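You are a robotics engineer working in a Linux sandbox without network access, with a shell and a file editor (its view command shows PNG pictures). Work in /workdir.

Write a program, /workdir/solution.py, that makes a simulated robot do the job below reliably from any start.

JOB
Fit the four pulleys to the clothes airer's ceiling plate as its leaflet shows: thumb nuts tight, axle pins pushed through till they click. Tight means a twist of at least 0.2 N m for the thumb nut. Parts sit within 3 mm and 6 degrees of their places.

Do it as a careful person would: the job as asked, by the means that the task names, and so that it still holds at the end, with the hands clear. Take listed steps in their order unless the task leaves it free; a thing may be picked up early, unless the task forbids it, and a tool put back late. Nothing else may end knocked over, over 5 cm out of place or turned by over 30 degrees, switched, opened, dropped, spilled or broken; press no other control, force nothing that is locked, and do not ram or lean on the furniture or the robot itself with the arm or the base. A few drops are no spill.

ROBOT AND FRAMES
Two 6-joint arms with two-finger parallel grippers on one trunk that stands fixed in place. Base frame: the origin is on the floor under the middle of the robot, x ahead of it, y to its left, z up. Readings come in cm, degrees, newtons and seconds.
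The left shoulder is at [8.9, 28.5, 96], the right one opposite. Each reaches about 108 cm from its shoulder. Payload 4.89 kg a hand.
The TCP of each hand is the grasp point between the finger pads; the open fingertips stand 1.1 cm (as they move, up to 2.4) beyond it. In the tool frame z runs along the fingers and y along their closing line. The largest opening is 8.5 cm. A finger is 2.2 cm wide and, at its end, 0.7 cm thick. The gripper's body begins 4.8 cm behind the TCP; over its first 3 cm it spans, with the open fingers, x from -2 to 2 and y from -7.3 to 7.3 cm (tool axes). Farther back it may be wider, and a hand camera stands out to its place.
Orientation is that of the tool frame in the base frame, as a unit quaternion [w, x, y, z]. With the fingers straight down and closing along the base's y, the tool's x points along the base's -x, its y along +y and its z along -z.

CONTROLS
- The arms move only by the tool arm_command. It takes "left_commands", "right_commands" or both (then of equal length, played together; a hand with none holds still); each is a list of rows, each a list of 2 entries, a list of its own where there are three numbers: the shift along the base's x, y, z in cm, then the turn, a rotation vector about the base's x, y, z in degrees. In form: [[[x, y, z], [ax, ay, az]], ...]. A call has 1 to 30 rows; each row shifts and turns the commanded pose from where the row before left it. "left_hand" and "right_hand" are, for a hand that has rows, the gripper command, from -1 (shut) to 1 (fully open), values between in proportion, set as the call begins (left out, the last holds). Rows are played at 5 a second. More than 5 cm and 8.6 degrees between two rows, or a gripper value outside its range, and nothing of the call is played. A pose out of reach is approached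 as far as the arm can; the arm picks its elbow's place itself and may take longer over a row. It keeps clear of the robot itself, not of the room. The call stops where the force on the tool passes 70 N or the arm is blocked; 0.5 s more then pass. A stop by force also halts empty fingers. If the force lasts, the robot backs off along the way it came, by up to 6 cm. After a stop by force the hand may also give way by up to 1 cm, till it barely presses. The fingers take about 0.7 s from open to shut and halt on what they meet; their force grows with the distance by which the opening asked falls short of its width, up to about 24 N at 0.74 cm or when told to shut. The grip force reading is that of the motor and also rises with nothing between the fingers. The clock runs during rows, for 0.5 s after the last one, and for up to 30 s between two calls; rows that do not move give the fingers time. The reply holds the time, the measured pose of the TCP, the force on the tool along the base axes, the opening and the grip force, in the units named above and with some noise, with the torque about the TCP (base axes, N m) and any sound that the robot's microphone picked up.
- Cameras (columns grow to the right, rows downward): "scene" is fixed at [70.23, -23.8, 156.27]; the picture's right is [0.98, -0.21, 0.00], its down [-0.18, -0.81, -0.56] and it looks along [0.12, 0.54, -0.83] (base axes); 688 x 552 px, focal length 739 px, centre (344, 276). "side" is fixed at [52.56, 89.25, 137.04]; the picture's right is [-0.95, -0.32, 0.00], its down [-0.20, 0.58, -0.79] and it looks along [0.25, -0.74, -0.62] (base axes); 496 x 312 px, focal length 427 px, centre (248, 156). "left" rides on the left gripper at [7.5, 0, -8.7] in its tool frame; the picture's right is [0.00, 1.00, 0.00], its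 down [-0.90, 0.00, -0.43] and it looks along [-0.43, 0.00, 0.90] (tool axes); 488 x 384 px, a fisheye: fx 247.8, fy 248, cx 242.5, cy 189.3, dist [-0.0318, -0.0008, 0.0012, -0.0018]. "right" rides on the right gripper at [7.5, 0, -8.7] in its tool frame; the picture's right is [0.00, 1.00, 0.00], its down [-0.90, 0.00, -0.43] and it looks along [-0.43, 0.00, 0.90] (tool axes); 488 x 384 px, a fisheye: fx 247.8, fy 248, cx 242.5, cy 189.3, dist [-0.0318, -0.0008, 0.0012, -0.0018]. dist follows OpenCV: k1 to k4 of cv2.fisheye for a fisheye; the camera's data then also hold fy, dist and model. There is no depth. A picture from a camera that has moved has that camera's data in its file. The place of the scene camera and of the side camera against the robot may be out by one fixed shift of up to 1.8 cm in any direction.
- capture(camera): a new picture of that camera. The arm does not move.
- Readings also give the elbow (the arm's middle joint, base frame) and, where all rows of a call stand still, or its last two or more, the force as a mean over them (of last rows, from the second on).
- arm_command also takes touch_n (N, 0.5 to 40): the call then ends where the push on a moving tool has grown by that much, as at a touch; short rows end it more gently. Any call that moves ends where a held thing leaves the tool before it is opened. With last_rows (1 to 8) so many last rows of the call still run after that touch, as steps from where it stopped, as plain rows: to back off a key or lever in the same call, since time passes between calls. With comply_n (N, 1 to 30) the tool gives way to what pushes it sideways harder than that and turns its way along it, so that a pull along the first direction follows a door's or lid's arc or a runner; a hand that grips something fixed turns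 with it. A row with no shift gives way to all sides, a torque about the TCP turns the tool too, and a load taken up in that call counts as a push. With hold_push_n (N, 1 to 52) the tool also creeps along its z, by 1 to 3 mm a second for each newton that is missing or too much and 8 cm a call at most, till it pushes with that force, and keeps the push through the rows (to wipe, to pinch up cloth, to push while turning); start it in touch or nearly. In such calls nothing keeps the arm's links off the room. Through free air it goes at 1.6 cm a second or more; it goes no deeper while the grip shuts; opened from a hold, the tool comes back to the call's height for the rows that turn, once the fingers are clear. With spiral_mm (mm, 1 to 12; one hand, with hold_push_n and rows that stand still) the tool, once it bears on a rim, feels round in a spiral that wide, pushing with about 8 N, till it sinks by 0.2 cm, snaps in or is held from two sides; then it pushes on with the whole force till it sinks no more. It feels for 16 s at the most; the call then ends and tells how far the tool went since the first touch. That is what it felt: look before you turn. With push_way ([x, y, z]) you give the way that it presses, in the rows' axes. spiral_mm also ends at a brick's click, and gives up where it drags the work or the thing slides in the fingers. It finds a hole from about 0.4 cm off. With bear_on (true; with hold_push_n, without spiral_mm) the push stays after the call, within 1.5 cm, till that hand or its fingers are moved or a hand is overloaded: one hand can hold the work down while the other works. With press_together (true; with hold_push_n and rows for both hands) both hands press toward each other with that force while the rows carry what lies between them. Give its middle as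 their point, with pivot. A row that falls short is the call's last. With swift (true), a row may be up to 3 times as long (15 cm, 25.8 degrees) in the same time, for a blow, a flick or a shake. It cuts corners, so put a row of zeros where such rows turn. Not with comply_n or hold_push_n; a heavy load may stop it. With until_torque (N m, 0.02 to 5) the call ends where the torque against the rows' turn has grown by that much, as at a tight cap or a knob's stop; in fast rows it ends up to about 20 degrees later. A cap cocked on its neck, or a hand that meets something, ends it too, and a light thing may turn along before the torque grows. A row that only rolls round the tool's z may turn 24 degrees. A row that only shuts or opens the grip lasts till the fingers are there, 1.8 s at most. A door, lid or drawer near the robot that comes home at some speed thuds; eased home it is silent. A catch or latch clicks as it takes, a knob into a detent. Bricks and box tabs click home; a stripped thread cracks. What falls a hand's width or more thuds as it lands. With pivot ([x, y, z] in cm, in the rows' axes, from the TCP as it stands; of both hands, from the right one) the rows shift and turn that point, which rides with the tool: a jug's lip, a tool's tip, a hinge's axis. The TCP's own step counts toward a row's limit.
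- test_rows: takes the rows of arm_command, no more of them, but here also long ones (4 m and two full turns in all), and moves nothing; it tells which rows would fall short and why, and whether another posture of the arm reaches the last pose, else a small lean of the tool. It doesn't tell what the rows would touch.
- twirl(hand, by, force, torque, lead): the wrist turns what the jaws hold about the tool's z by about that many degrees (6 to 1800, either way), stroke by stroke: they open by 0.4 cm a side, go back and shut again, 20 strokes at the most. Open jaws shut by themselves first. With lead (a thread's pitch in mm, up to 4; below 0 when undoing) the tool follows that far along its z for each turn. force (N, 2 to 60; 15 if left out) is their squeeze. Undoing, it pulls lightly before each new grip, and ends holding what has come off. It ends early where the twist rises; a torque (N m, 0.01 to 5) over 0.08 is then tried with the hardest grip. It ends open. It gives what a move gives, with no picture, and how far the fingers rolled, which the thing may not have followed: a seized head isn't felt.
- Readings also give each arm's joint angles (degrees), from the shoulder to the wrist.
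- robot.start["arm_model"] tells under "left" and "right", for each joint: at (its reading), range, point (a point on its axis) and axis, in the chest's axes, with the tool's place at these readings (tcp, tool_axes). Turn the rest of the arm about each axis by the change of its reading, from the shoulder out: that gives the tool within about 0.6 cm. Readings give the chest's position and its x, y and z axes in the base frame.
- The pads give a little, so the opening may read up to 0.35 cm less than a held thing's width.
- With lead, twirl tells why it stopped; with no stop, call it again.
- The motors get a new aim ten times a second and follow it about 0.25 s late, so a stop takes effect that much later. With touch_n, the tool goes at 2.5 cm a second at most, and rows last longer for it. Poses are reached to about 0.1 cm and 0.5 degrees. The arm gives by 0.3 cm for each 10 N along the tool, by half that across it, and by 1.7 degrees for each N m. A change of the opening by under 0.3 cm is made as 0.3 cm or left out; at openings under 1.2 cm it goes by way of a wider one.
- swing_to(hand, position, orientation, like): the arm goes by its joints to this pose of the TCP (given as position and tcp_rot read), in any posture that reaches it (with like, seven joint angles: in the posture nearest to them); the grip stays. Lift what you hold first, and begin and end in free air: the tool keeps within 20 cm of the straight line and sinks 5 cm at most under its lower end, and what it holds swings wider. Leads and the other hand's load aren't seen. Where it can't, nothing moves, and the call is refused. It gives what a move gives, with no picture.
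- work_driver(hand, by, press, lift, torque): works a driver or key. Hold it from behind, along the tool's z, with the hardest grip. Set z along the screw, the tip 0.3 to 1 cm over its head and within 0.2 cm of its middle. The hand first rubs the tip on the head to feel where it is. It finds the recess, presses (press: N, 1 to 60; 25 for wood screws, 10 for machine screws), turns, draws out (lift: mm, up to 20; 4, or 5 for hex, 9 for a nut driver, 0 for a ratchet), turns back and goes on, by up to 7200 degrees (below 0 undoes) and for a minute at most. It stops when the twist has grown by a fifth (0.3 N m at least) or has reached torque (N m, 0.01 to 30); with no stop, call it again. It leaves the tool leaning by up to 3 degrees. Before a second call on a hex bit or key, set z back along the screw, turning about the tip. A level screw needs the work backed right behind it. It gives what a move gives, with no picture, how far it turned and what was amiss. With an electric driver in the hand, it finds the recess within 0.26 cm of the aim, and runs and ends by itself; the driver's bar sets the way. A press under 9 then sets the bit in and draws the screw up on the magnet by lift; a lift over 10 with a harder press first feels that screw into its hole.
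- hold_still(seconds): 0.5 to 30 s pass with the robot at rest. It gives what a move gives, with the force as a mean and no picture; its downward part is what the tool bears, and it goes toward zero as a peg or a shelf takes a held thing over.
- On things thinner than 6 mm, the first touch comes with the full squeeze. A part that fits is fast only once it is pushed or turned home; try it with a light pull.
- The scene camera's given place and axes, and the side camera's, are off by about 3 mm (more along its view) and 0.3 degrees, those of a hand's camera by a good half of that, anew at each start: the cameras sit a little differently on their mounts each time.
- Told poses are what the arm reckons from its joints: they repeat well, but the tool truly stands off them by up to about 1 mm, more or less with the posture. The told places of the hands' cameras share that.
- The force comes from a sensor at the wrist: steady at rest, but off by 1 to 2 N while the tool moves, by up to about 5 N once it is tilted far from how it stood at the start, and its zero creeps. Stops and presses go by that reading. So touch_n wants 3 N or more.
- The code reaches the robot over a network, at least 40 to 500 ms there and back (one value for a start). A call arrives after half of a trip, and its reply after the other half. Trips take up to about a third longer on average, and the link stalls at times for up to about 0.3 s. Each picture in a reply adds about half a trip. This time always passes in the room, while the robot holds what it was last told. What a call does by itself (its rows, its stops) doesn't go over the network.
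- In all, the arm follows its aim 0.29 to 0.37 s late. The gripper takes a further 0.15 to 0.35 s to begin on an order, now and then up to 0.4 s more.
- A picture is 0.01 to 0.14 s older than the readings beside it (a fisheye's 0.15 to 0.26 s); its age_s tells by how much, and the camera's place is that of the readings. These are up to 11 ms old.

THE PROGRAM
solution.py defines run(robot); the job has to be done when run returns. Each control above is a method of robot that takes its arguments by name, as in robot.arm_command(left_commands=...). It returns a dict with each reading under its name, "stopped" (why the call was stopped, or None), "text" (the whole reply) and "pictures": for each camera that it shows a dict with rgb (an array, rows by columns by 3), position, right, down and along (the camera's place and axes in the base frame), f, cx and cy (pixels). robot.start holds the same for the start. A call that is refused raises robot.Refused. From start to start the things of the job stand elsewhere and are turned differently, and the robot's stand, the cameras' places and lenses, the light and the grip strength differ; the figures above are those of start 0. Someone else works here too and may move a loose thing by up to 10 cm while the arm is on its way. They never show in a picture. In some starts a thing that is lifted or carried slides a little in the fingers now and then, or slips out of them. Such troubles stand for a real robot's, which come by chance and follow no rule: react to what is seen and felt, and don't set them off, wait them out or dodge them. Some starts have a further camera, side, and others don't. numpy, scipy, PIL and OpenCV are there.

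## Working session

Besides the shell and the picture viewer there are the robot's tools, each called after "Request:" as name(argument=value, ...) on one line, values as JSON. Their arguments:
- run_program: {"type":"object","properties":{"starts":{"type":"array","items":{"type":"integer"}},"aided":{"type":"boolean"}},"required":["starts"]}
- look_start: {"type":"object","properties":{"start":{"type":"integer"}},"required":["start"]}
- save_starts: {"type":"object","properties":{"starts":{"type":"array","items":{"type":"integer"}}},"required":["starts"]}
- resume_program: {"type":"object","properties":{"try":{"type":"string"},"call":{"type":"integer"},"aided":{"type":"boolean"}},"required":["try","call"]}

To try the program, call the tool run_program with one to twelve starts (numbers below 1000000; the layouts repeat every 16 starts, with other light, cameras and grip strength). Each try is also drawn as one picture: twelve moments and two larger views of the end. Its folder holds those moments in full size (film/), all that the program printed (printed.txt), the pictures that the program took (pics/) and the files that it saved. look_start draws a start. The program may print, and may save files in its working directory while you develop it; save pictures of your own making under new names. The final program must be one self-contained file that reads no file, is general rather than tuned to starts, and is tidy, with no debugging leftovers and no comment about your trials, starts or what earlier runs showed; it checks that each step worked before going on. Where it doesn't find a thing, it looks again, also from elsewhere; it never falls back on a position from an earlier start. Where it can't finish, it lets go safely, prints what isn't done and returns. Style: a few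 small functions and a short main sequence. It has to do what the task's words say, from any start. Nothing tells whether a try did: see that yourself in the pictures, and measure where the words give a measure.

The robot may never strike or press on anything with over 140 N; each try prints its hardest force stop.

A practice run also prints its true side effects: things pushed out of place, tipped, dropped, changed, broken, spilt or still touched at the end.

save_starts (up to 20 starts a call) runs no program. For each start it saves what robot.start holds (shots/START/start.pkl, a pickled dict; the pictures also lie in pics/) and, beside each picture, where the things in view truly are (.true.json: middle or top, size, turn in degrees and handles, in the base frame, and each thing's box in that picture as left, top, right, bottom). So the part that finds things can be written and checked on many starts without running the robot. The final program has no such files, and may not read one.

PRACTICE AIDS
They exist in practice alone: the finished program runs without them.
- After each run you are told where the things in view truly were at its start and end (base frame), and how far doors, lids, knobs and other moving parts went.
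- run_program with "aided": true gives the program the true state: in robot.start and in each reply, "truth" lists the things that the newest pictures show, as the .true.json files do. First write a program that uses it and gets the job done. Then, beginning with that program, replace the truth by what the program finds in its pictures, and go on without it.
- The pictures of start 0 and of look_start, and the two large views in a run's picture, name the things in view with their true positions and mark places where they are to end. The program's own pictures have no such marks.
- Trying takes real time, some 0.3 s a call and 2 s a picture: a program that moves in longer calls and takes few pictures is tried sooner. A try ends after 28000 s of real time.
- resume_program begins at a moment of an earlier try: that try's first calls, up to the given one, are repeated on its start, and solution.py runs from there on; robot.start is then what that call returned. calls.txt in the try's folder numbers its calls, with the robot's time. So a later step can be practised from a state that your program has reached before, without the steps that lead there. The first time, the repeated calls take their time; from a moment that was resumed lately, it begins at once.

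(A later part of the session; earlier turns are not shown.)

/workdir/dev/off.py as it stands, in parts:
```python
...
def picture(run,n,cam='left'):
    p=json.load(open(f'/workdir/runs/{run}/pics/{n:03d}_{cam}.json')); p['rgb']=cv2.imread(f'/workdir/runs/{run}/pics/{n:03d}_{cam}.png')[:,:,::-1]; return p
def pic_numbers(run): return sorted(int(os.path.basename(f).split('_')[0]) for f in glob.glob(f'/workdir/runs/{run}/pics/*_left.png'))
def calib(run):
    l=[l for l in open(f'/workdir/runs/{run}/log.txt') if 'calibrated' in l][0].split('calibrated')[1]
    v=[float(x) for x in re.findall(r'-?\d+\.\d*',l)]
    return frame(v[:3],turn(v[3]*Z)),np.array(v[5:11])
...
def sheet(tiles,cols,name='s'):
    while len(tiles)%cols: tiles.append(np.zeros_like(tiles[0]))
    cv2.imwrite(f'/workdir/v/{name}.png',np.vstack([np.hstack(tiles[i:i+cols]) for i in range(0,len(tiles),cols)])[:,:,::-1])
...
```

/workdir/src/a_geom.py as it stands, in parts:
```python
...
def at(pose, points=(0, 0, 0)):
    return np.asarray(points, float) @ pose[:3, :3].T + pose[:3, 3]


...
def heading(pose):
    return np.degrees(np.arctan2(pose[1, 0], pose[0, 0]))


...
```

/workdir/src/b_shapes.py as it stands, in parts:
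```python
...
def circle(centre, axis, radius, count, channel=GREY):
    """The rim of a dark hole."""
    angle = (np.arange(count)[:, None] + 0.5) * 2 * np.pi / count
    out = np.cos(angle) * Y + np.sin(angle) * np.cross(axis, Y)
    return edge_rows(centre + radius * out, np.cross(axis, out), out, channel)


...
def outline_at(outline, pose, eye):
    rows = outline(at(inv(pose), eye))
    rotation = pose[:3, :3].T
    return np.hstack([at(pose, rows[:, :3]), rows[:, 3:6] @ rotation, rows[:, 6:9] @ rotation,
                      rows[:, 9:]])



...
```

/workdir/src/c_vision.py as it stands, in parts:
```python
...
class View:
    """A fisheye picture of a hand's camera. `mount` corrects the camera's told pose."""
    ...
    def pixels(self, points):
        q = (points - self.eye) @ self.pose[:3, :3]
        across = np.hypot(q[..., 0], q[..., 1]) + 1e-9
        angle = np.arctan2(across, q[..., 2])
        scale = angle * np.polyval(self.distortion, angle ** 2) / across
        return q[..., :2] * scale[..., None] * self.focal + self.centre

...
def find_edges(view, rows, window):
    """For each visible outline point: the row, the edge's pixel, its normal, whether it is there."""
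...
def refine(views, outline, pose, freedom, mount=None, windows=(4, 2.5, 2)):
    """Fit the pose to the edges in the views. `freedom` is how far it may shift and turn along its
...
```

```bash
cd /workdir/runs; for s in 304 313 318; do echo == $s; grep -n -A40 "STEP fit axle pin 1" 020_start$s/log.txt | grep -v "plate \[" | cut -c1-170 | head -60; done
```

```text
== 304
400: 1270.9 # 728 STEP fit axle pin 1
402- 1280.5 # 733 hold [ 0.02 -0.03  0.  ] [ 0.4 -0.5  0.7]
403- 1285.8 # 737   hold [0.06 0.02 0.  ] [-4.2 -3.2 36.3]
405- 1293.8 # 742   spot axle pin [64.11 37.04 73.46] 2.63 1.70
406- 1299.3 # 746 take axle pin [63.81 37.03 75.29] 2.63 [ 0. -0.  0.] [-0.02 -0.03  0.  ] [-0.5  0.   0.9]
407- 1300.8 # 747   width 1.36 1.37
408- 1300.8 # 748    TRUE gripped axle pin [-0.08 -0.05  0.04] yaw -0.63 tilt 90 [72.9, 74.2]
409- 1302.2 # 749 carry 0 0 0 0 0
410- 1304.0 # 751 held axle pin [ 0.04 -0.02  0.  ] 0.57
411- 1304.0 # 751    TRUE held axle pin [-0.13  0.    0.1 ] yaw -0.49 tilt 90 [75.1, 76.9]
412- 1305.2 # 752   pin 3.10 [0. 0. 0.] [-3.1  -0.    0.02]
413- 1306.3 # 753   pin 2.86 [-0.27  0.42 -0.4 ] [-2.86 -0.05 -0.02]
414- 1307.5 # 754   pin 2.63 [-0.49  0.13 -0.1 ] [-2.63  0.02 -0.02]
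415- 1308.6 # 755   pin 2.39 [-0.75 -0.65  0.3 ] [-2.39 -0.06 -0.05]
416- 1309.7 # 756   pin 2.15 [-0.99 -1.34  0.1 ] [-2.15 -0.05  0.01]
417- 1310.8 # 757   pin 1.92 [-0.88  0.36 -0.4 ] [-1.92 -0.11 -0.03]
418- 1311.9 # 758   pin 1.75 [-3.67 -0.86  0.7 ] [-1.75 -0.13  0.  ]
419- 1313.0 # 759   pin 1.44 [-3.09 -1.3   1.  ] [-1.44 -0.11  0.03]
420- 1314.1 # 760   pin 1.25 [-3.25 -0.68 -1.2 ] [-1.25 -0.11  0.01]
421- 1315.2 # 761   pin 1.01 [-6.27  0.62  1.1 ] [-1.01 -0.12 -0.01]
422- 1316.3 # 762   pin 0.91 [-9.23  1.42  1.6 ] [-0.91 -0.11  0.  ]
423- 1319.9 # 766    TRUE inserted axle pin [-1.04 -0.1   0.08] yaw 0.16 tilt 90 [74.1, 75.9]
425- 1328.3 # 771   squeeze 4.56 0.0 [-0.5  0.6  0.3]
426- 1330.3 # 772   squeeze 4.44 8.2 [-8.1  1.3  2.3]
427- 1336.4 # 773    HEARD : snap
428- 1336.4 # 773   squeeze 3.64 21.8 [2.4 0.5 2.4]
429- 1337.7 # 774   squeeze 3.64 21.6 [-0.5  0.   2.9]
430- 1340.5 # 777    TRUE clicked axle pin [-0.14 -0.09  0.08] yaw 0.19 tilt 90 [74.1, 75.9]
431- 1340.5 # 777 SETBACK fit axle pin 1 the axle pin did not click home
432: 1340.5 # 777 STEP fit axle pin 1
434- 1362.5 # 788 hold [0.04 0.03 0.  ] [0.1 0.  0.8]
435- 1367.8 # 792   hold [-0.01 -0.01 -0.02] [-1.3 -1.5 36.4]
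437- 1377.2 # 798   squeeze 4.49 0.1 [-0.3  0.6  0.3]
438- 1378.5 # 799   squeeze 4.0 1.0 [-0.1  0.9  0.5]
439- 1384.6 # 800   squeeze 3.64 21.2 [2.  0.  2.6]
440- 1385.9 # 801   squeeze 3.64 21.6 [-1.4 -0.3  3.2]
441- 1388.7 # 804    TRUE clicked axle pin [-0.15 -0.08  0.08] yaw 0.22 tilt 90 [74.1, 75.9]
442- 1388.7 # 804 SETBACK fit axle pin 1 the axle pin did not click home
443: 1388.7 # 804 STEP fit axle pin 1
445- 1408.2 # 813 hold [ 0.02 -0.02  0.  ] [0.5 0.1 0. ]
446- 1413.4 # 817   hold [ 0.02 -0.03 -0.02] [-2.2 -1.6 37. ]
448- 1423.0 # 823   squeeze 4.49 0.1 [-0.6  0.2  0.1]
449- 1424.3 # 824   squeeze 3.96 0.0 [-0.3  0.   0. ]
450- 1430.4 # 825   squeeze 3.64 21.8 [-0.9  0.   0.8]
451- 1431.7 # 826   squeeze 3.64 22.0 [-1.1 -0.3  0.4]
452- 1434.5 # 829    TRUE clicked axle pin [-0.19 -0.06  0.08] yaw 0.20 tilt 90 [74.1, 75.9]
453- 1434.5 # 829 SETBACK fit axle pin 1 the axle pin did not click home
454: 1434.5 # 829 STEP fit axle pin 1
456- 1453.9 # 838 hold [ 0.03 -0.06  0.01] [-0.4 -0.2  0.9]
457- 1459.4 # 842   hold [ 0.02 -0.07 -0.01] [-2.  -1.4 36.5]
459- 1468.5 # 848   squeeze 4.49 0.4 [0.1 0.6 0. ]
460- 1469.8 # 849   squeeze 4.0 0.5 [0.6 0.7 0. ]
461- 1476.0 # 850   squeeze 3.64 21.9 [ 2.8  0.8 -0.4]
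462- 1477.3 # 851   squeeze 3.64 21.7 [-0.6  0.   0.2]
463- 1480.2 # 854    TRUE clicked axle pin [-0.15 -0.08  0.08] yaw 0.18 tilt 90 [74.1, 75.9]
464- 1480.2 # 854 SETBACK fit axle pin 1 the axle pin did not click home
465: 1480.2 # 854 STEP fit axle pin 1
467- 1499.7 # 863 hold [ 0.02  0.03 -0.02] [0.2 0.1 0.7]
468- 1505.0 # 867   hold [-0.03 -0.01 -0.04] [-1.7 -1.6 36.8]
470- 1515.5 # 874   squeeze 4.49 0.4 [-0.3 -0.4  0.3]
== 313
315:  875.8 # 460 STEP fit axle pin 1
317-  887.1 # 466 hold [ 0.01 -0.03  0.05] [-0.1 -0.2  1.2]
318-  892.6 # 470   hold [-0.02 -0.03  0.03] [-1.  -1.4 36.4]
320-  901.0 # 475   spot axle pin [60.52 34.22 73.5 ] 1.24 1.84
321-  907.0 # 479 take axle pin [60.22 34.21 75.33] 1.24 [ 0. -0.  0.] [-0.02  0.03  0.03] [ 0.7 -0.1  0.3]
322-  908.9 # 480   width 1.37 1.37
323-  908.9 # 481    TRUE gripped axle pin [-0.19 -0.06  0.  ] yaw 0.76 tilt 90 [72.8, 74.2]
324-  910.6 # 482 carry 0 0 0 0 0
325-  912.5 # 484 held axle pin [-0.07 -0.03  0.  ] 0.65
326-  912.5 # 484    TRUE held axle pin [-0.15  0.03 -0.02] yaw 0.92 tilt 90 [75.1, 76.9]
327-  915.2 # 486   pin 3.08 [0. 0. 0.] [-3.08  0.03 -0.01]
328-  916.4 # 487   pin 2.87 [0.54 0.22 0.  ] [-2.87  0.01  0.01]
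329-  917.6 # 488   pin 2.57 [-0.02  0.51  0.1 ] [-2.57  0.02  0.06]
330-  918.9 # 489   pin 2.38 [-0.08  0.11  0.6 ] [-2.38  0.02  0.04]
331-  920.1 # 490   pin 2.15 [0.  0.  0.1] [-2.15 -0.02  0.04]
332-  921.3 # 491   pin 1.94 [-0.89 -0.46  1.7 ] [-1.94 -0.03  0.03]
333-  922.6 # 492   pin 1.79 [-2.53  0.01  0.3 ] [-1.79 -0.03  0.06]
334-  923.8 # 493   pin 1.42 [-2.12 -0.57 -1.  ] [-1.42 -0.02  0.04]
335-  925.0 # 494   pin 1.19 [-2.25  0.47  0.3 ] [-1.19 -0.03  0.04]
336-  926.2 # 495   pin 1.09 [-4.69  1.07 -0.2 ] [-1.09 -0.01  0.06]
337-  927.4 # 496   pin 0.97 [-9.01  0.65  2.5 ] [-0.97 -0.02  0.06]
338-  931.4 # 500    TRUE inserted axle pin [-1.11  0.02  0.04] yaw 0.78 tilt 90 [74.1, 75.9]
340-  940.8 # 505   squeeze 4.56 1.1 [-0.1 -0.7  1.3]
341-  942.2 # 506   squeeze 4.25 5.3 [-2.9 -1.7  1.4]
342-  948.4 # 507    HEARD : snap
343-  948.4 # 507   squeeze 3.65 39.5 [2.3 0.7 2.6]
344-  949.8 # 508   squeeze 3.65 40.0 [-0.8 -0.7  3.1]
345-  953.0 # 511    TRUE clicked axle pin [-0.21 -0.01  0.04] yaw 0.69 tilt 90 [74.1, 75.9]
346-  953.0 # 511 SETBACK fit axle pin 1 the axle pin did not click home
347:  953.0 # 511 STEP fit axle pin 1
349-  973.5 # 520 hold [0.04 0.03 0.07] [-0.7 -0.3  0.3]
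350-  979.2 # 524   hold [0.04 0.02 0.05] [-3.2 -2.3 37.2]
352-  988.0 # 529   squeeze 4.51 0.1 [0.3 0.2 0.2]
353-  989.4 # 530   squeeze 4.03 0.1 [-0.1  0.2  0.2]
354-  995.7 # 531   squeeze 3.65 40.0 [3.2 0.4 0.5]
355-  997.1 # 532   squeeze 3.65 40.1 [-0.1 -1.2  0.7]
356- 1000.1 # 535    TRUE clicked axle pin [-0.21 -0.03  0.04] yaw -0.25 tilt 90 [74.1, 75.9]
357- 1000.1 # 535 SETBACK fit axle pin 1 the axle pin did not click home
358: 1000.1 # 535 STEP fit axle pin 1
360- 1023.1 # 546 hold [-0.06 -0.01  0.03] [-0.1 -0.4  0.8]
361- 1028.8 # 550   hold [-0.05 -0.01  0.04] [-3.  -1.9 37.1]
363- 1037.6 # 555   squeeze 4.51 0.2 [ 0.5  0.2 -0.2]
364- 1039.0 # 556   squeeze 4.03 0.0 [ 0.  -0.1  0. ]
365- 1045.2 # 557   squeeze 3.65 39.5 [ 0.  -1.2  1. ]
366- 1046.6 # 558   squeeze 3.65 39.7 [-0.3 -1.5  0.8]
367- 1049.5 # 561    TRUE clicked axle pin [-0.2  -0.02  0.04] yaw -0.26 tilt 90 [74.1, 75.9]
368- 1049.5 # 561 SETBACK fit axle pin 1 the axle pin did not click home
369: 1049.5 # 561 STEP fit axle pin 1
371- 1070.3 # 570 hold [0.02 0.01 0.06] [-0.3 -0.6  1. ]
372- 1075.8 # 574   hold [ 0.   -0.    0.03] [-1.6 -1.9 36.7]
374- 1087.1 # 581   squeeze 4.51 0.1 [ 0.4  0.4 -0.3]
375- 1088.5 # 582   squeeze 4.03 0.0 [0.1 0.7 0.3]
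376- 1094.8 # 583   squeeze 3.65 40.0 [-0.4 -0.3  3. ]
377- 1096.2 # 584   squeeze 3.65 39.9 [-0.2 -0.4  3. ]
378- 1099.4 # 587    TRUE clicked axle pin [-0.22 -0.01  0.04] yaw -0.26 tilt 90 [74.1, 75.9]
379- 1099.4 # 587 SETBACK fit axle pin 1 the axle pin did not click home
380: 1099.4 # 587 STEP fit axle pin 1
382- 1122.8 # 598 hold [0.   0.01 0.05] [0.1 0.3 1. ]
383- 1128.5 # 602   hold [-0.01 -0.01  0.03] [-2.8 -2.4 37.2]
385- 1139.8 # 609   squeeze 4.51 0.1 [0.  0.7 0.3]
== 318
346: 1072.4 # 483 STEP fit axle pin 1
348- 1086.9 # 490 hold [0.03 0.06 0.04] [0.5 0.2 1.2]
349- 1093.0 # 494   hold [-0.02  0.02  0.02] [-0.7 -0.3 36.1]
351- 1102.6 # 499   spot axle pin [58.04 28.44 73.52] 6.09 1.85
352- 1107.7 # 501 take axle pin [57.74 28.41 75.35] 6.09 [ 0. -0.  0.] [ 0.06 -0.05  0.01] [-0.2 -0.1  0.8]
353- 1109.5 # 502   width 1.36 1.37
354- 1109.5 # 503    TRUE gripped axle pin [-0.1  -0.02 -0.02] yaw -0.09 tilt 90 [72.8, 74.3]
355- 1111.6 # 504 carry 0 0 0 0 0 0 0 0 0
356- 1114.5 # 506 held axle pin [0.13 0.02 0.  ] 0.67
357- 1114.5 # 506    TRUE held axle pin [-0.06  0.02  0.03] yaw 0.32 tilt 90 [75.1, 76.9]
358- 1119.4 # 509   pin 3.03 [0. 0. 0.] [-3.03  0.11 -0.04]
359- 1120.8 # 510   pin 2.80 [-0.3  0.1  0. ] [-2.8   0.08 -0.01]
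360- 1122.3 # 511   pin 2.57 [-1.8  -0.61  0.  ] [-2.57  0.04 -0.06]
361- 1123.7 # 512   pin 2.43 [-5.19 -2.03 -1.2 ] [-2.43 -0.05 -0.04]
362- 1125.2 # 513   pin 2.36 [-10.1   -0.27   2.1 ] [-2.36 -0.04 -0.04]
363- 1126.7 # 514   pin 1.83 [ 0.1 -0.2  0.1] [-1.83 -0.04  0.03]
364- 1128.1 # 515   pin 1.64 [-2.49 -1.12  0.5 ] [-1.64 -0.08  0.01]
365- 1129.5 # 516   pin 1.49 [-4.18 -2.43 -0.3 ] [-1.49 -0.05  0.01]
366- 1130.9 # 517   pin 1.20 [-1.9  -0.71  0.6 ] [-1.2  -0.09  0.02]
367- 1132.3 # 518   pin 0.92 [-2.11  0.79 -1.1 ] [-0.92 -0.11  0.02]
368- 1133.8 # 519   pin 0.77 [-8.31  0.75  1.5 ] [-0.77 -0.08  0.04]
369- 1138.4 # 523    TRUE inserted axle pin [-0.99 -0.04  0.02] yaw -0.63 tilt 90 [74.1, 75.9]
371- 1150.6 # 529   squeeze 4.6 3.8 [-1.2  0.2  0.8]
372- 1152.3 # 530   squeeze 4.16 6.6 [-1.7  0.4  2.5]
373- 1158.9 # 531    HEARD : snap
374- 1158.9 # 531   squeeze 3.6 43.7 [ 0.7 -0.1  4.2]
375- 1160.5 # 532   squeeze 3.6 44.1 [0.8 0.  4.1]
376- 1164.4 # 535    TRUE clicked axle pin [-0.09 -0.16  0.02] yaw -0.43 tilt 90 [74.1, 75.9]
377- 1164.4 # 535 SETBACK fit axle pin 1 the axle pin did not click home
378: 1164.4 # 535 STEP fit axle pin 1
380- 1189.0 # 545 hold [-0.03 -0.01  0.06] [-0.9 -0.1 -0.5]
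381- 1195.8 # 549   hold [-0.02  0.    0.04] [ 0.   0.  34.7]
383- 1208.9 # 556   squeeze 4.52 0.2 [ 0.4 -0.4 -0.2]
384- 1210.6 # 557   squeeze 4.04 1.0 [ 1.6 -0.4  1.3]
385- 1217.0 # 558   squeeze 3.64 44.4 [3.1 0.3 0.4]
386- 1218.7 # 559   squeeze 3.64 44.4 [3.2 0.  0.8]
387- 1222.1 # 562    TRUE clicked axle pin [-0.13 -0.17  0.02] yaw -0.40 tilt 90 [74.1, 75.9]
388- 1222.1 # 562 SETBACK fit axle pin 1 the axle pin did not click home
389: 1222.1 # 562 STEP fit axle pin 1
391- 1246.3 # 572 hold [-0.02 -0.02  0.04] [0.3 0.2 0.3]
392- 1252.9 # 576   hold [0.01 0.02 0.  ] [-1.4 -0.2 36.1]
394- 1265.5 # 583   squeeze 4.56 0.1 [-0.5 -0.3  2.9]
395- 1267.2 # 584   squeeze 4.08 0.6 [-0.7  0.2  4.4]
396- 1273.5 # 585   squeeze 3.12 43.5 [-4.8 -2.2 12.8]
397- 1275.2 # 586   squeeze 3.12 44.0 [-7.9  0.8 12.9]
398- 1279.5 # 589    TRUE clicked axle pin [-0.18 -0.15  0.02] yaw -0.42 tilt 90 [74.1, 75.9]
399- 1279.5 # 589 STEP fit axle pin 2
401- 1287.3 # 594   spot axle pin [58.52 23.52 73.52] 5.38 1.75
402- 1295.2 # 598 take axle pin [58.22 23.49 75.35] 5.38 [ 0. -0.  0.] [ 0.02 -0.04  0.09] [ 0.  -0.4  0.5]
403- 1297.3 # 599   width 1.36 1.37
404- 1297.3 # 600    TRUE gripped axle pin [-0.08  0.02 -0.02] yaw -0.38 tilt 90 [72.8, 74.2]
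405- 1299.6 # 601 carry 0 0 0 0 0 0 0 0
406- 1302.2 # 603 held axle pin [0.01 0.07 0.  ] 0.62
407- 1302.2 # 603    TRUE held axle pin [-0.08 -0.01 -0.04] yaw -0.54 tilt 90 [75.1, 76.9]
408- 1305.6 # 605   pin 3.11 [0. 0. 0.] [-3.11  0.03  0.03]
409- 1307.1 # 606   pin 2.83 [ 0.8  -0.19 -0.1 ] [-2.83  0.03 -0.01]
410- 1308.5 # 607   pin 2.60 [-0.19 -0.8   0.1 ] [-2.6  -0.   -0.02]
411- 1309.9 # 608   pin 2.35 [ 0.01 -0.8  -0.4 ] [-2.35  0.01  0.03]
412- 1311.3 # 609   pin 2.12 [ 0.11 -0.6  -0.2 ] [-2.12  0.   -0.03]
413- 1312.7 # 610   pin 1.89 [-0.7  -0.01 -0.3 ] [-1.89  0.03  0.03]
```

```bash
cd /workdir/runs && for s in 305 306 307 309 310 314 315 317 318 319; do echo == $s; awk '/STEP fit axle/{printf "\n%s:", $NF} /squeeze/{n++; if (n%4==0) {sub(/.*squeeze/,""); printf " sq%s", $0}} /HEARD/{if (p) printf " %s", $NF} /STEP fit axle/{p=1} /TRUE clicked/{sub(/.*axle pin/,""); sub(/yaw.*/,""); printf " T%s", $0}' 020_start$s/log.txt; echo; done; grep -h HEARD 020_*/log.txt | awk '{$1="";$2=""; print}' | sed 's/^ *[0-9]* *//' | sort | uniq -c
```

```text
== 305

1: snap sq 3.17 39.8 [-3.1  0.8 10.2] T [ 0.02 -0.1   0.05] 
2: snap sq 3.17 40.3 [-4.7  0.6 10.5] T [-0.02  7.16  0.05] 
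3: snap sq 3.17 40.0 [-3.9  1.8 10.9] T [-0.01  0.03  0.05] 
4: snap sq 3.6 39.8 [1.8 1.4 3.9] T [-0.07  0.    0.05] 
4: sq 3.65 39.8 [3.2 1.  1.9] T [-0.13  0.08  0.05] 
4: sq 3.12 39.7 [-6.1  3.6 11.7] T [-0.06  0.02  0.05] 
== 306

1: snap sq 3.15 44.5 [-3.1  2.2 10.8] T [ 0.01 -0.02  0.04] 
2: snap sq 3.15 45.6 [-5.3  1.  10.4] T [-0.12 -0.05  0.04] 
3: snap sq 3.6 43.9 [3.4 1.  1.5] T [-0.08 -0.08  0.04] 
3: sq 3.64 44.6 [ 4.6  1.4 -0.4] T [-0.08 -0.08  0.04] 
3: sq 3.11 44.6 [-6.1  2.8 11.3] T [-0.07 -0.07  0.04] 
4: snap sq 3.15 45.0 [-4.3  3.6  8.8] T [-0.05  7.15  0.04] 
== 307

1: snap sq 3.16 37.9 [-0.2  1.1  8.4] T [ 0.13  0.01 -0.06] 
2:
2: snap sq 3.13 37.8 [-7.5 -0.6  7.6] T [-0.2   0.07 -0.06] 
3: snap sq 3.16 38.0 [-9.  -0.3  6.2] T [-0.21  7.31 -0.06] 
4: snap sq 3.16 37.6 [-9.6  0.1  6.5] T [-0.11  0.02 -0.06] 
== 309

1: snap sq 3.16 25.8 [0.5 0.2 9.3] T [13.64 -0.   -1.53] 
2:
2: snap sq 3.16 26.2 [-1.2  2.5  8.7] T [ 0.12 -0.13 -0.03] 
3: snap sq 3.16 25.5 [-1.2  3.2  9.6] T [ 0.05 -0.13 -0.03] 
4: snap sq 3.63 25.2 [ 2.8 -0.1  3.4] T [-0.13 -0.05 -0.03] 
4: sq 3.63 25.9 [-1.9 -1.2  0.5] T [-0.12 -0.05 -0.03] 
4: sq 3.63 26.7 [-2.1 -0.7  1.1] T [-0.13 -0.06 -0.03] 
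4: sq 3.59 26.2 [ 1.3 -0.6  2.7] T [-0.13 -0.04 -0.03] 
4: sq 3.63 26.6 [-2.  -1.   1.7] T [-0.12 -0.05 -0.03] 
== 310

1: snap sq 3.15 32.0 [-2.9  2.   9.1] T [-0.04 -0.09 -0.12] 
2: snap sq 3.15 31.7 [-1.2  1.4  7.4] T [ 0.06  0.11 -0.12] 
3: snap sq 3.15 31.4 [-3.2  2.5  9.1] T [ 0.05  0.12 -0.12] 
4: snap sq 3.15 32.6 [-7.8  1.8  9.6] T [-0.13  7.2  -0.12] 
== 314

1: snap sq 3.17 42.0 [-3.5  0.4  9.1] T [0.08 0.12 0.01] 
2:
2: snap sq 3.17 41.7 [-2.1  0.1  8.7] T [0.08 0.15 0.01] 
3: snap sq 3.17 41.8 [-3.3  0.7  8.4] T [0.11 0.07 0.01] 
4: snap sq 3.17 42.3 [-6.1  1.1  9.5] T [0.1  7.31 0.01] 
== 315

1: snap sq 3.16 25.5 [-8.1  0.  12.3] T [-0.04 -0.06  0.01] 
2: snap sq 3.16 26.1 [-7.3  0.9 12.5] T [-0.16  0.01  0.01] 
3: snap sq 3.16 25.5 [-6.9  0.8 12.3] T [-0.05 -0.08  0.01] 
4: snap sq 3.6 26.1 [-2.3 -0.6  4.9] T [-0.09  7.08  0.01] 
4: sq 3.64 26.4 [2.7 0.6 0.8] T [-0.08  7.07  0.01] 
4: sq 3.64 25.3 [3.5 1.6 2. ] T [-0.09  7.08  0.01] 
4: sq 3.16 26.0 [-6.9  1.4 12.4] T [-0.17  7.12  0.01] 
== 317

1: snap sq 3.15 35.7 [-3.9  1.  10.5] T [ 0.01 -0.09  0.09] 
2: snap sq 3.6 35.6 [-4.1 -0.3  4.7] T [-0.12 -0.17  0.09] 
2: sq 3.11 35.3 [-10.   -0.9  11.6] T [-0.21 -0.15  0.09] 
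3: snap sq 3.15 35.6 [-6.3  0.4 10.9] T [-0.03 -0.17  0.09] 
4: snap sq 3.64 35.6 [ 0.7 -0.1  3.7] T [-0.07  7.14  0.09] 
4: sq 3.15 35.5 [-4.5  0.6 10.7] T [-0.08  7.1   0.09] 
== 318

1: snap sq 3.6 44.1 [0.8 0.  4.1] T [-0.09 -0.16  0.02] 
1: sq 3.64 44.4 [3.2 0.  0.8] T [-0.13 -0.17  0.02] 
1: sq 3.12 44.0 [-7.9  0.8 12.9] T [-0.18 -0.15  0.02] 
2: snap sq 3.16 43.9 [-6.1 -0.4 12. ] T [-0.12 -0.1   0.02] 
3: snap sq 3.12 43.0 [-9.7 -1.2 12. ] T [-0.19 -0.23  0.02] 
4: snap sq 3.64 44.1 [ 1.5 -0.7  2.6] T [-0.14  7.08  0.02] 
4: sq 3.64 44.0 [ 3.3 -2.6  2.1] T [-0.13  7.08  0.02] 
4: sq 3.64 43.4 [2.3 0.5 2.8] T [-0.13  7.08  0.02] 
4: sq 3.64 43.4 [ 3.6 -3.1  0.2] T [-0.12  7.08  0.02] 
4: sq 3.12 43.8 [-5.6  1.1 11.6] T [-0.14  7.1   0.02] 
== 319

1: snap sq 3.15 41.5 [-2.9 -0.8 11.2] T [0.1  0.15 0.07] 
2: snap sq 3.15 42.3 [-4.6 -0.7  9.5] T [0.1  0.1  0.07] 
3: snap sq 3.15 41.4 [-5.3 -0.3 11.5] T [0.06 7.38 0.07] 
4: snap sq 3.15 41.9 [-2.6 -0.2 10.6] T [0.17 0.11 0.07] 
     42 HEARD : snap
```

```bash
cd /workdir/runs && grep -h "SETBACK\|STOPPED" 020_*/log.txt | grep -v "click home" | cut -c1-200; tail -3 020_start304/calls.txt | cut -c1-400; ls 020_start304 | head -20
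```

```text
   79.7 #  54 SETBACK set yoke 3 the fingers missed the yoke
  158.3 # 101    STOPPED stopped in row 3 (left hand): it sank and bears again, or is held from two sides; the commanded pose is now th e measured one
  165.2 # 108 SETBACK set yoke 4 the yoke is not in its place
  890.6 # 475 SETBACK tighten thumb nut 3 the thumb nut does not get tight
  977.1 # 529 SETBACK tighten thumb nut 3 the thumb nut does not get tight
 1114.8 # 619 SETBACK tighten thumb nut 4 the thumb nut does not get tight
  401.0 # 191    STOPPED stopped in row 10 (left hand): the held thing left the tool; the commanded pose is now the measured one 
  401.0 # 191 SETBACK screw thumb nut 3 on the part slipped out of the fingers
  986.9 # 477    STOPPED stopped in row 3 (left hand): it sank and bears again, or is held from two sides; the commanded pose is now th e measured one
   43.8 #  27    STOPPED stopped in row 5 (left hand): the held thing left the tool; the commanded pose is now the measured one 
   43.8 #  27 SETBACK set yoke 1 the part slipped out of the fingers
  804.6 # 402 SETBACK set wheel 1 the wheel did not go down into its place
  889.3 # 441 SETBACK set wheel 1 the wheel did not go down into its place
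 1153.3 # 583 SETBACK set wheel 4 the wheel did not go down into its place
  868.8 # 388 SETBACK set wheel 2 the wheel did not go down into its place
 1134.8 # 526 SETBACK fit axle pin 2 the axle pin did not go through
  176.2 # 100    STOPPED stopped in row 3 (left hand): it sank and bears again, or is held from two sides; the commanded pose is now th e measured one
  874.5 # 386 SETBACK tighten thumb nut 2 the thumb nut does not get tight
 1254.8 # 613 SETBACK fit axle pin 2 the axle pin is out of reach
  133.4 #  95 SETBACK set yoke 4 the yoke did not go down into its place
  986.7 # 502 SETBACK fit axle pin 2 the axle pin did not go through
  140.1 #  92 SETBACK set yoke 4 the yoke did not go down into its place
  959.4 # 500 SETBACK set wheel 4 no loose wheel is to be found
  863.1 # 426 SETBACK set wheel 4 the wheel did not go down into its place
  122.6 #  72    STOPPED stopped in row 6 (left hand): the held thing left the tool; the commanded pose is now the measured one 
  122.6 #  72 SETBACK set yoke 4 the part slipped out of the fingers
  252.2 # 128    STOPPED stopped in row 3 (left hand): it sank and bears again, or is held from two sides; the commanded pose is now th e measured one
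884 1535.5 s arm_command
885 1538.2 s arm_command
886 1541.5 s arm_command
calls.txt
film
film.png
log.txt
pics
printed.txt
solution.py
states.pkl
```

```bash
cd /workdir/runs && sed -n '/STEP set yoke 3/,/STEP screw thumb nut 1/p' 020_start304/log.txt | cut -c1-200 | head -70; echo; for s in 313 315; do echo == $s;  sed -n '/STEP set yoke 4/,/STEP screw thumb nut 1/p' 020_start$s/log.txt | cut -c1-200 | head -42; done
```

```text
   72.1 #  49 STEP set yoke 3
   74.1 #  51   spot yoke [94.84 18.71 71.96] -19.71 1.86
   78.0 #  53 take yoke [94.7  18.76 75.65] -19.71 [-1.69 -4.71  0.  ] [-0.01  0.03  0.05] [-0.7 -0.1  0.3]
   79.7 #  54   width 0.00 3.00
   79.7 #  54 SETBACK set yoke 3 the fingers missed the yoke
   79.7 #  54 STEP set yoke 3
   90.7 #  62 search yoke [97.17 17.87 73.66] 8 3 0.86 [94.6  26.21 73.7 ] [ 0.   -0.02  1.  ]
  107.8 #  68 search yoke [94.6  26.21 73.7 ] 2.50 3 0.93 [94.57 26.24 73.68] [-0.   -0.01  1.  ]
  115.7 #  70   spot yoke [92.73 32.91 71.96] -30.00 1.82
  115.7 #  70   spot yoke [93.24 28.32 71.96] -57.63 1.80
  120.7 #  73 take yoke [93.24 28.32 75.66] -57.63 [ 0. -0.  0.] [-0.01  0.01 -0.05] [ 0.9  0.3 -0.8]
  122.9 #  74   width 2.99 3.00
  122.9 #  75    TRUE gripped yoke [-0.01 -0.03  0.04] yaw -0.37 tilt 90 [72.0, 75.4]
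  124.3 #  76 carry 0 0 0 0 0 0 0 0 0 0
  127.0 #  78 plate [78.53 26.36 72.38] 4.56 0.88
  127.0 #  78 held yoke [0.08 0.01 0.  ] 0.93
  127.0 #  78    TRUE held yoke [0.03 0.01 0.04] yaw -0.48 tilt 90 [75.5, 78.9]
  133.4 #  82   lower [ 0.03  0.02 -0.01] [0.4 1.  1.3] True
  136.2 #  85 plate [78.48 26.39 72.41] 4.66 0.87
  136.2 #  85 placed yoke [0.06 0.03 0.  ] 0.81
  136.2 #  85    TRUE placed yoke [ 0.01 -0.02  0.04] yaw -0.66 tilt 90 [72.4, 75.8]
  136.2 #  85 STEP set yoke 4
  138.2 #  87   spot yoke [92.76 32.89 71.96] -30.21 1.82
  141.5 #  89 take yoke [92.76 32.89 75.66] -30.21 [ 0. -0.  0.] [-0.   -0.04  0.02] [ 0.4 -0.3 -0.7]
  143.6 #  90   width 2.99 3.00
  143.6 #  91    TRUE gripped yoke [-0.07 -0.05  0.04] yaw -0.79 tilt 90 [72.0, 75.4]
  145.0 #  92 carry 0 0 0 0 0 0 0 0 0 0 0 0 0
  148.4 #  94 plate [78.27 26.56 73.09] 4.24 0.91
  148.4 #  94 held yoke [-0.01  0.04  0.  ] 0.98
  148.4 #  94    TRUE held yoke [-0.07  0.01  0.1 ] yaw -0.53 tilt 90 [75.5, 78.9]
  151.1 #  96   lower [-0.06  0.02  1.48] [ 0.6 -0.4  1.9] True
  152.0 #  97   lower [-0.07  0.02  1.46] [-0.6  0.   4. ] False
  152.9 #  98   lower [-0.06  0.01  1.43] [-1.   0.   5.3] False
  153.8 #  99   lower [-0.06  0.01  1.41] [-0.9  0.   5.5] False
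  154.7 # 100   lower [-0.05  0.01  1.41] [-0.6 -0.1  5.4] False
  158.3 # 101    STOPPED stopped in row 3 (left hand): it sank and bears again, or is held from two sides; the commanded pose is now th e measured one
  158.3 # 101   spiral time: 158.3
left_position: [76.69, 15.58, 76.26]
left_tcp_rot: [0.0, -0.038, 0.999, -0.002]
left_ft_force: [0. 0, 0.8, 0.0]
left_mean force: [-0.87, -0.09, 3.32]
left_ft_torque: [-0.07, 0.06, 0.0]
left_width: 2.99
left_gr t position: [0.01, -0.01, 96.0]
chest axes: [[1.0, 0.0, 0.0], [0.0, 1.0, 0.0], [0.0, 0.0, 1.0]]
stopped in row  3 (left hand): it sank and bears again, or is held from two sides; the commanded pose is now the measured one
  158.3 # 101   lower [-0.16 -0.02  0.17] [-0.1  0.4  2.1] True
  159.2 # 102   lower [-0.16 -0.02  0.16] [0.1 0.3 3.8] False
  160.1 # 103   lower [-0.16 -0.02  0.16] [-0.6  0.2  5.9] False
  161.0 # 104   lower [-0.16 -0.02  0.16] [-0.8  0.6  5.9] False
  165.2 # 108 plate [78.5  26.35 72.42] 4.44 0.83
  165.2 # 108 placed yoke [0.27 0.1  0.  ] 0.19
  165.2 # 108    TRUE placed yoke [-0.65  0.15  0.94] yaw -0.44 tilt 105 [72.4, 77.5]
  165.2 # 108 SETBACK set yoke 4 the yoke is not in its place
  165.2 # 108 STEP set yoke 4
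  177.1 # 116 search yoke [79.3  15.81 74.06] 8 3 0.74 [79.01 15.78 74.96] [ 0.27 -0.    0.96]
  190.9 # 122 search yoke [79.01 15.78 74.96] 2.50 3 0.74 [79.01 15.74 74.95] [0.27 0.01 0.96]
  190.9 # 122 move left [77.1  15.62 72.64] [0.27 0.01 0.96] to [71.1  15.62 71.96] [0. 0. 1.] -85.56 [15.85  1.23 -0.  ]
  203.6 # 127 take yoke [76.55 15.54 76.26] 4.35 [ 0.63  0.05 -0.  ] [ 0.04  0.02 -0.01] [ 0.6 -0.2 -0.1]
  205.8 # 128   width 2.99 3.00
  205.8 # 129    TRUE gripped yoke [-0.09 -0.02  0.08] yaw -0.17 tilt 105 [72.4, 77.5]
  207.2 # 130 carry 0 0 0 0 0 0 0 0 0 0 0 0 0 0
  224.9 # 141 search yoke [71.29 13.16 73.66] 8 3 0.89 [71.37 13.31 73.68] [ 0. -0.  1.]
  239.0 # 147 search yoke [71.37 13.31 73.68] 2.50 3 0.92 [71.36 13.31 73.68] [-0.   -0.01  1.  ]
  247.6 # 149   spot yoke [71.19 15.8  71.96] -85.76 1.78
  251.5 # 151 take yoke [71.19 15.8  75.66] -85.76 [ 0. -0.  0.] [ 0.03 -0.04  0.01] [-0.3  0.  -0.3]
  253.7 # 152   width 2.99 3.00
  253.7 # 153    TRUE gripped yoke [0.04 0.02 0.04] yaw -0.24 tilt 90 [72.0, 75.4]
  255.1 # 154 carry 0 0 0 0 0 0 0 0 0 0 0 0
  258.3 # 156 plate [78.54 26.33 72.34] 4.19 0.82

== 313
  102.6 #  71 STEP set yoke 4
  105.0 #  73   spot yoke [89.48 28.59 72.  ] -28.44 1.78
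  111.8 #  77 take yoke [89.48 28.59 75.7 ] -28.44 [ 0. -0.  0.] [-0.02 -0.04 -0.02] [0.  0.1 0.3]
  113.5 #  78   width 3.00 3.00
  113.5 #  79    TRUE gripped yoke [-0.13 -0.06  0.  ] yaw 0.44 tilt 90 [72.0, 75.4]
  115.2 #  80 carry 0 0 0 0 0 0 0 0 0 0 0 0
  118.4 #  82 plate [75.31 23.79 72.98] 10.58 0.84
  118.4 #  82 held yoke [ 0.   -0.01  0.  ] 0.98
  118.4 #  82    TRUE held yoke [-0.08 -0.06 -0.02] yaw 0.08 tilt 90 [75.5, 78.9]
  124.2 #  86   lower [-0.01  0.02  1.49] [-0.1 -0.1  1.3] True
  125.2 #  87   lower [-0.01  0.01  1.47] [-1.5  0.2  4.6] False
  126.2 #  88   lower [-0.02  0.    1.46] [0.7 0.9 4.3] False
  127.3 #  89   lower [-0.02  0.02  1.46] [-2.2  0.3  6.9] False
  128.3 #  90   lower [-0.06  0.02  1.46] [0.9 0.  4.4] False
  129.4 #  91   lower [-0.06  0.01  1.46] [-2.3  0.6  7. ] False
  130.4 #  92   lower [-0.06  0.03  1.45] [-0.9 -1.   6.4] False
  131.4 #  93   lower [-0.11  0.04  1.44] [ 1.  -0.1  4.1] False
  132.5 #  94   lower [-0.11  0.02  1.44] [-2.3  0.7  6.6] False
  133.4 #  95 SETBACK set yoke 4 the yoke did not go down into its place
  133.4 #  95 STEP set yoke 4
  133.4 #  95 carry 2 2 2 2 2 2 0 0 0 0 0 0
  153.9 # 107 search yoke [91.66 27.41 73.73] 8 3 0.88 [91.6  27.62 73.8 ] [-0.01 -0.    1.  ]
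  172.0 # 113 search yoke [91.6  27.62 73.8 ] 2.50 3 0.87 [91.57 27.57 73.81] [-0.01  0.03  1.  ]
  179.6 # 115   spot yoke [89.46 28.72 72.  ] -28.44 1.80
  183.2 # 117 take yoke [89.46 28.72 75.7 ] -28.44 [ 0. -0.  0.] [0.03 0.01 0.06] [0.4 0.3 0.2]
  185.2 # 118   width 3.00 3.00
  185.2 # 119    TRUE gripped yoke [-0.14 -0.04  0.  ] yaw -0.56 tilt 90 [72.0, 75.4]
  187.0 # 120 carry 0 0 0 0 0 0 0 0 0 0 0 0
  190.2 # 122 plate [75.54 23.62 72.41] 10.29 0.81
  190.2 # 122 held yoke [ 0.03 -0.04  0.  ] 0.87
  190.2 # 122    TRUE held yoke [-0.17 -0.05  0.05] yaw -0.60 tilt 90 [75.6, 79.0]
  194.6 # 124   lower [0.01 0.02 0.  ] [ 0.3 -0.3  1.1] True
  197.6 # 127 plate [75.54 23.62 72.48] 10.66 0.91
  197.6 # 127 placed yoke [-0.06  0.04  0.  ] 0.68
  197.6 # 127    TRUE placed yoke [-0.16 -0.02  0.  ] yaw -0.66 tilt 90 [72.4, 75.8]
  197.6 # 127 STEP screw thumb nut 1 on
== 315
  113.0 #  72 STEP set yoke 4
  115.4 #  74   spot yoke [86.2  42.05 72.03] 20.15 1.78
  119.2 #  76 take yoke [86.2  42.05 75.73] 20.15 [ 0. -0.  0.] [-0.   -0.06  0.02] [-0.5 -0.4  0.5]
  121.1 #  77   width 3.00 3.00
  121.1 #  78    TRUE gripped yoke [-0.12  0.08 -0.03] yaw -0.15 tilt 90 [72.0, 75.4]
  122.9 #  79 carry 0 0 0 0 0 0 0 0 0 0 2 2 2 2 2 0
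  127.2 #  81 plate [77.04 27.25 72.89] 1.86 0.92
  127.2 #  81 held yoke [-0.02  0.05  0.  ] 0.98
  127.2 #  81    TRUE held yoke [-0.02  0.03  0.  ] yaw 0.05 tilt 90 [75.5, 78.9]
  130.4 #  83   lower [0.02 0.02 1.46] [0.  0.  0.8] True
  131.5 #  84   lower [0.03 0.01 1.44] [-1.7  0.4  4.4] False
  132.6 #  85   lower [0.04 0.01 1.44] [-1.3  0.3  4. ] False
  133.6 #  86   lower [0.02 0.02 1.36] [ 0.9 -0.8  4. ] False
  134.7 #  87   lower [0.04 0.01 1.35] [-1.6 -0.1  4.2] False
  135.8 #  88   lower [-0.02  0.    1.22] [-0.2  0.9  4.1] False
  136.8 #  89   lower [-0.05  0.03  1.06] [-0.9 -1.2  4.2] False
  137.9 #  90   lower [-0.06  0.01  1.03] [0.5 0.6 3.8] False
  139.0 #  91   lower [-0.09  0.01  0.93] [-0.6 -1.3  4.7] False
  140.1 #  92 SETBACK set yoke 4 the yoke did not go down into its place
  140.1 #  92 STEP set yoke 4
  140.1 #  92 carry 2 4 4 4 4 4 2 2 2 2 0 0 0 0 0 0
  163.3 # 104 search yoke [88.51 42.97 73.69] 8 3 0.92 [88.55 43.06 73.79] [-0.01  0.03  1.  ]
  182.8 # 110 search yoke [88.55 43.06 73.79] 2.50 3 0.93 [88.55 43.06 73.79] [-0.01  0.03  1.  ]
  189.5 # 112   spot yoke [86.26 42.23 72.03] 19.90 1.77
  194.0 # 114 take yoke [86.26 42.23 75.73] 19.90 [ 0. -0.  0.] [-0.02  0.02 -0.03] [-0.1 -0.3  0.5]
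  195.8 # 115   width 3.00 3.00
  195.8 # 116    TRUE gripped yoke [-0.07  0.02 -0.03] yaw 0.10 tilt 90 [72.0, 75.4]
  197.6 # 117 carry 0 0 0 0 0 0 0 0 0 0 2 2 2 2 2 0
  202.0 # 119 plate [77.2  27.13 72.43] 1.42 0.74
  202.0 # 119 held yoke [-0.08  0.06  0.  ] 0.95
  202.0 # 119    TRUE held yoke [-0.09 -0.   -0.01] yaw 0.42 tilt 90 [75.5, 78.9]
  208.6 # 123   lower [ 0.05 -0.02  0.5 ] [-1.2 -0.1  1.3] True
  209.6 # 124   lower [-0.01 -0.04  0.26] [-0.2  0.3 -0.4] False
  210.7 # 125   lower [-0.01 -0.02  0.01] [-0.2 -0.1  0.1] False
  213.9 # 128 plate [77.2  27.18 72.48] 1.60 0.88
  213.9 # 128 placed yoke [-0.04 -0.05  0.  ] 0.62
  213.9 # 128    TRUE placed yoke [-0.03 -0.09 -0.03] yaw -0.60 tilt 90 [72.4, 75.8]
  213.9 # 128 STEP screw thumb nut 1 on
```

```bash
cd /workdir/dev && ls ../runs/020_start304/pics | head -8; cat > t1.py <<'EOF'
from off import *
tiles=[]
for run,n in (('020_start304',94),('020_start313',82),('020_start315',81),('020_start313',122)):
    calls=[l.split() for l in open(f'/workdir/runs/{run}/calls.txt')]
    caps=[int(c[0]) for c in calls if len(c)>3 and c[3]=='capture']
    k=caps.index(n); nums=pic_numbers(run); print(run,n,k,nums[:5],len(nums),len(caps))
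    plate,mount=calib(run)
    p=picture(run,nums[k+(len(nums)-len(caps))]); v=View(p,3.0,mount)
    pose,q=refine([v],plate_outline,plate,[0.5,0.5,0,0,0,2]); pose2,q2=refine([v],plate_outline,plate,[0.5,0.5,0.03,0,0,2])
    print(at(plate),heading(plate),'|',at(pose),heading(pose),q,'|',at(pose2),heading(pose2),q2)
    im=cv2.resize(np.ascontiguousarray(p['rgb']),None,fx=1.5,fy=1.5,interpolation=cv2.INTER_CUBIC)
    rows,px,nm,found=find_edges(v,outline_at(plate_outline,pose,v.eye),2.5)
    for a,b,f in zip(v.pixels(rows[:,:3]),px,found):
        cv2.circle(im,tuple(int(x*16) for x in (a+.5)*1.5-.5),20,(0,255,0) if f and norm(a-b)<.9 else (255,0,0),-1,cv2.LINE_AA,4)
    tiles.append(im)
sheet(tiles,2)
EOF
python t1.py
```

```text
000_left.json
000_left.png
000_right.json
000_right.png
000_scene.json
000_scene.png
000_side.json
000_side.png
020_start304 94 29 [0, 3, 6, 8, 10] 124 123
[78.57 26.36 72.36] 4.429999999999999 | [78.53 26.34 72.36] 4.218734032374848 0.7708333333333334 | [78.28 26.57 73.09] 4.238137589558806 0.9090909090909091
020_start313 82 22 [0, 3, 6, 8, 10] 103 102
[75.53 23.65 72.4 ] 10.5 | [75.54 23.65 72.4 ] 10.54191829103589 0.6727272727272727 | [75.56 23.63 72.35] 10.548167717961665 0.6785714285714286
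020_start315 81 26 [0, 3, 6, 8, 11] 143 142
[77.27 27.13 72.43] 1.61 | [77.2  27.12 72.43] 1.8420703498191644 0.7959183673469388 | [77.04 27.26 72.89] 1.8598180130629085 0.9375
020_start313 122 31 [0, 3, 6, 8, 10] 103 102
[75.53 23.65 72.4 ] 10.5 | [75.54 23.62 72.4 ] 10.282922517996806 0.8235294117647058 | [75.54 23.62 72.41] 10.282272139478364 0.803921568627451
```

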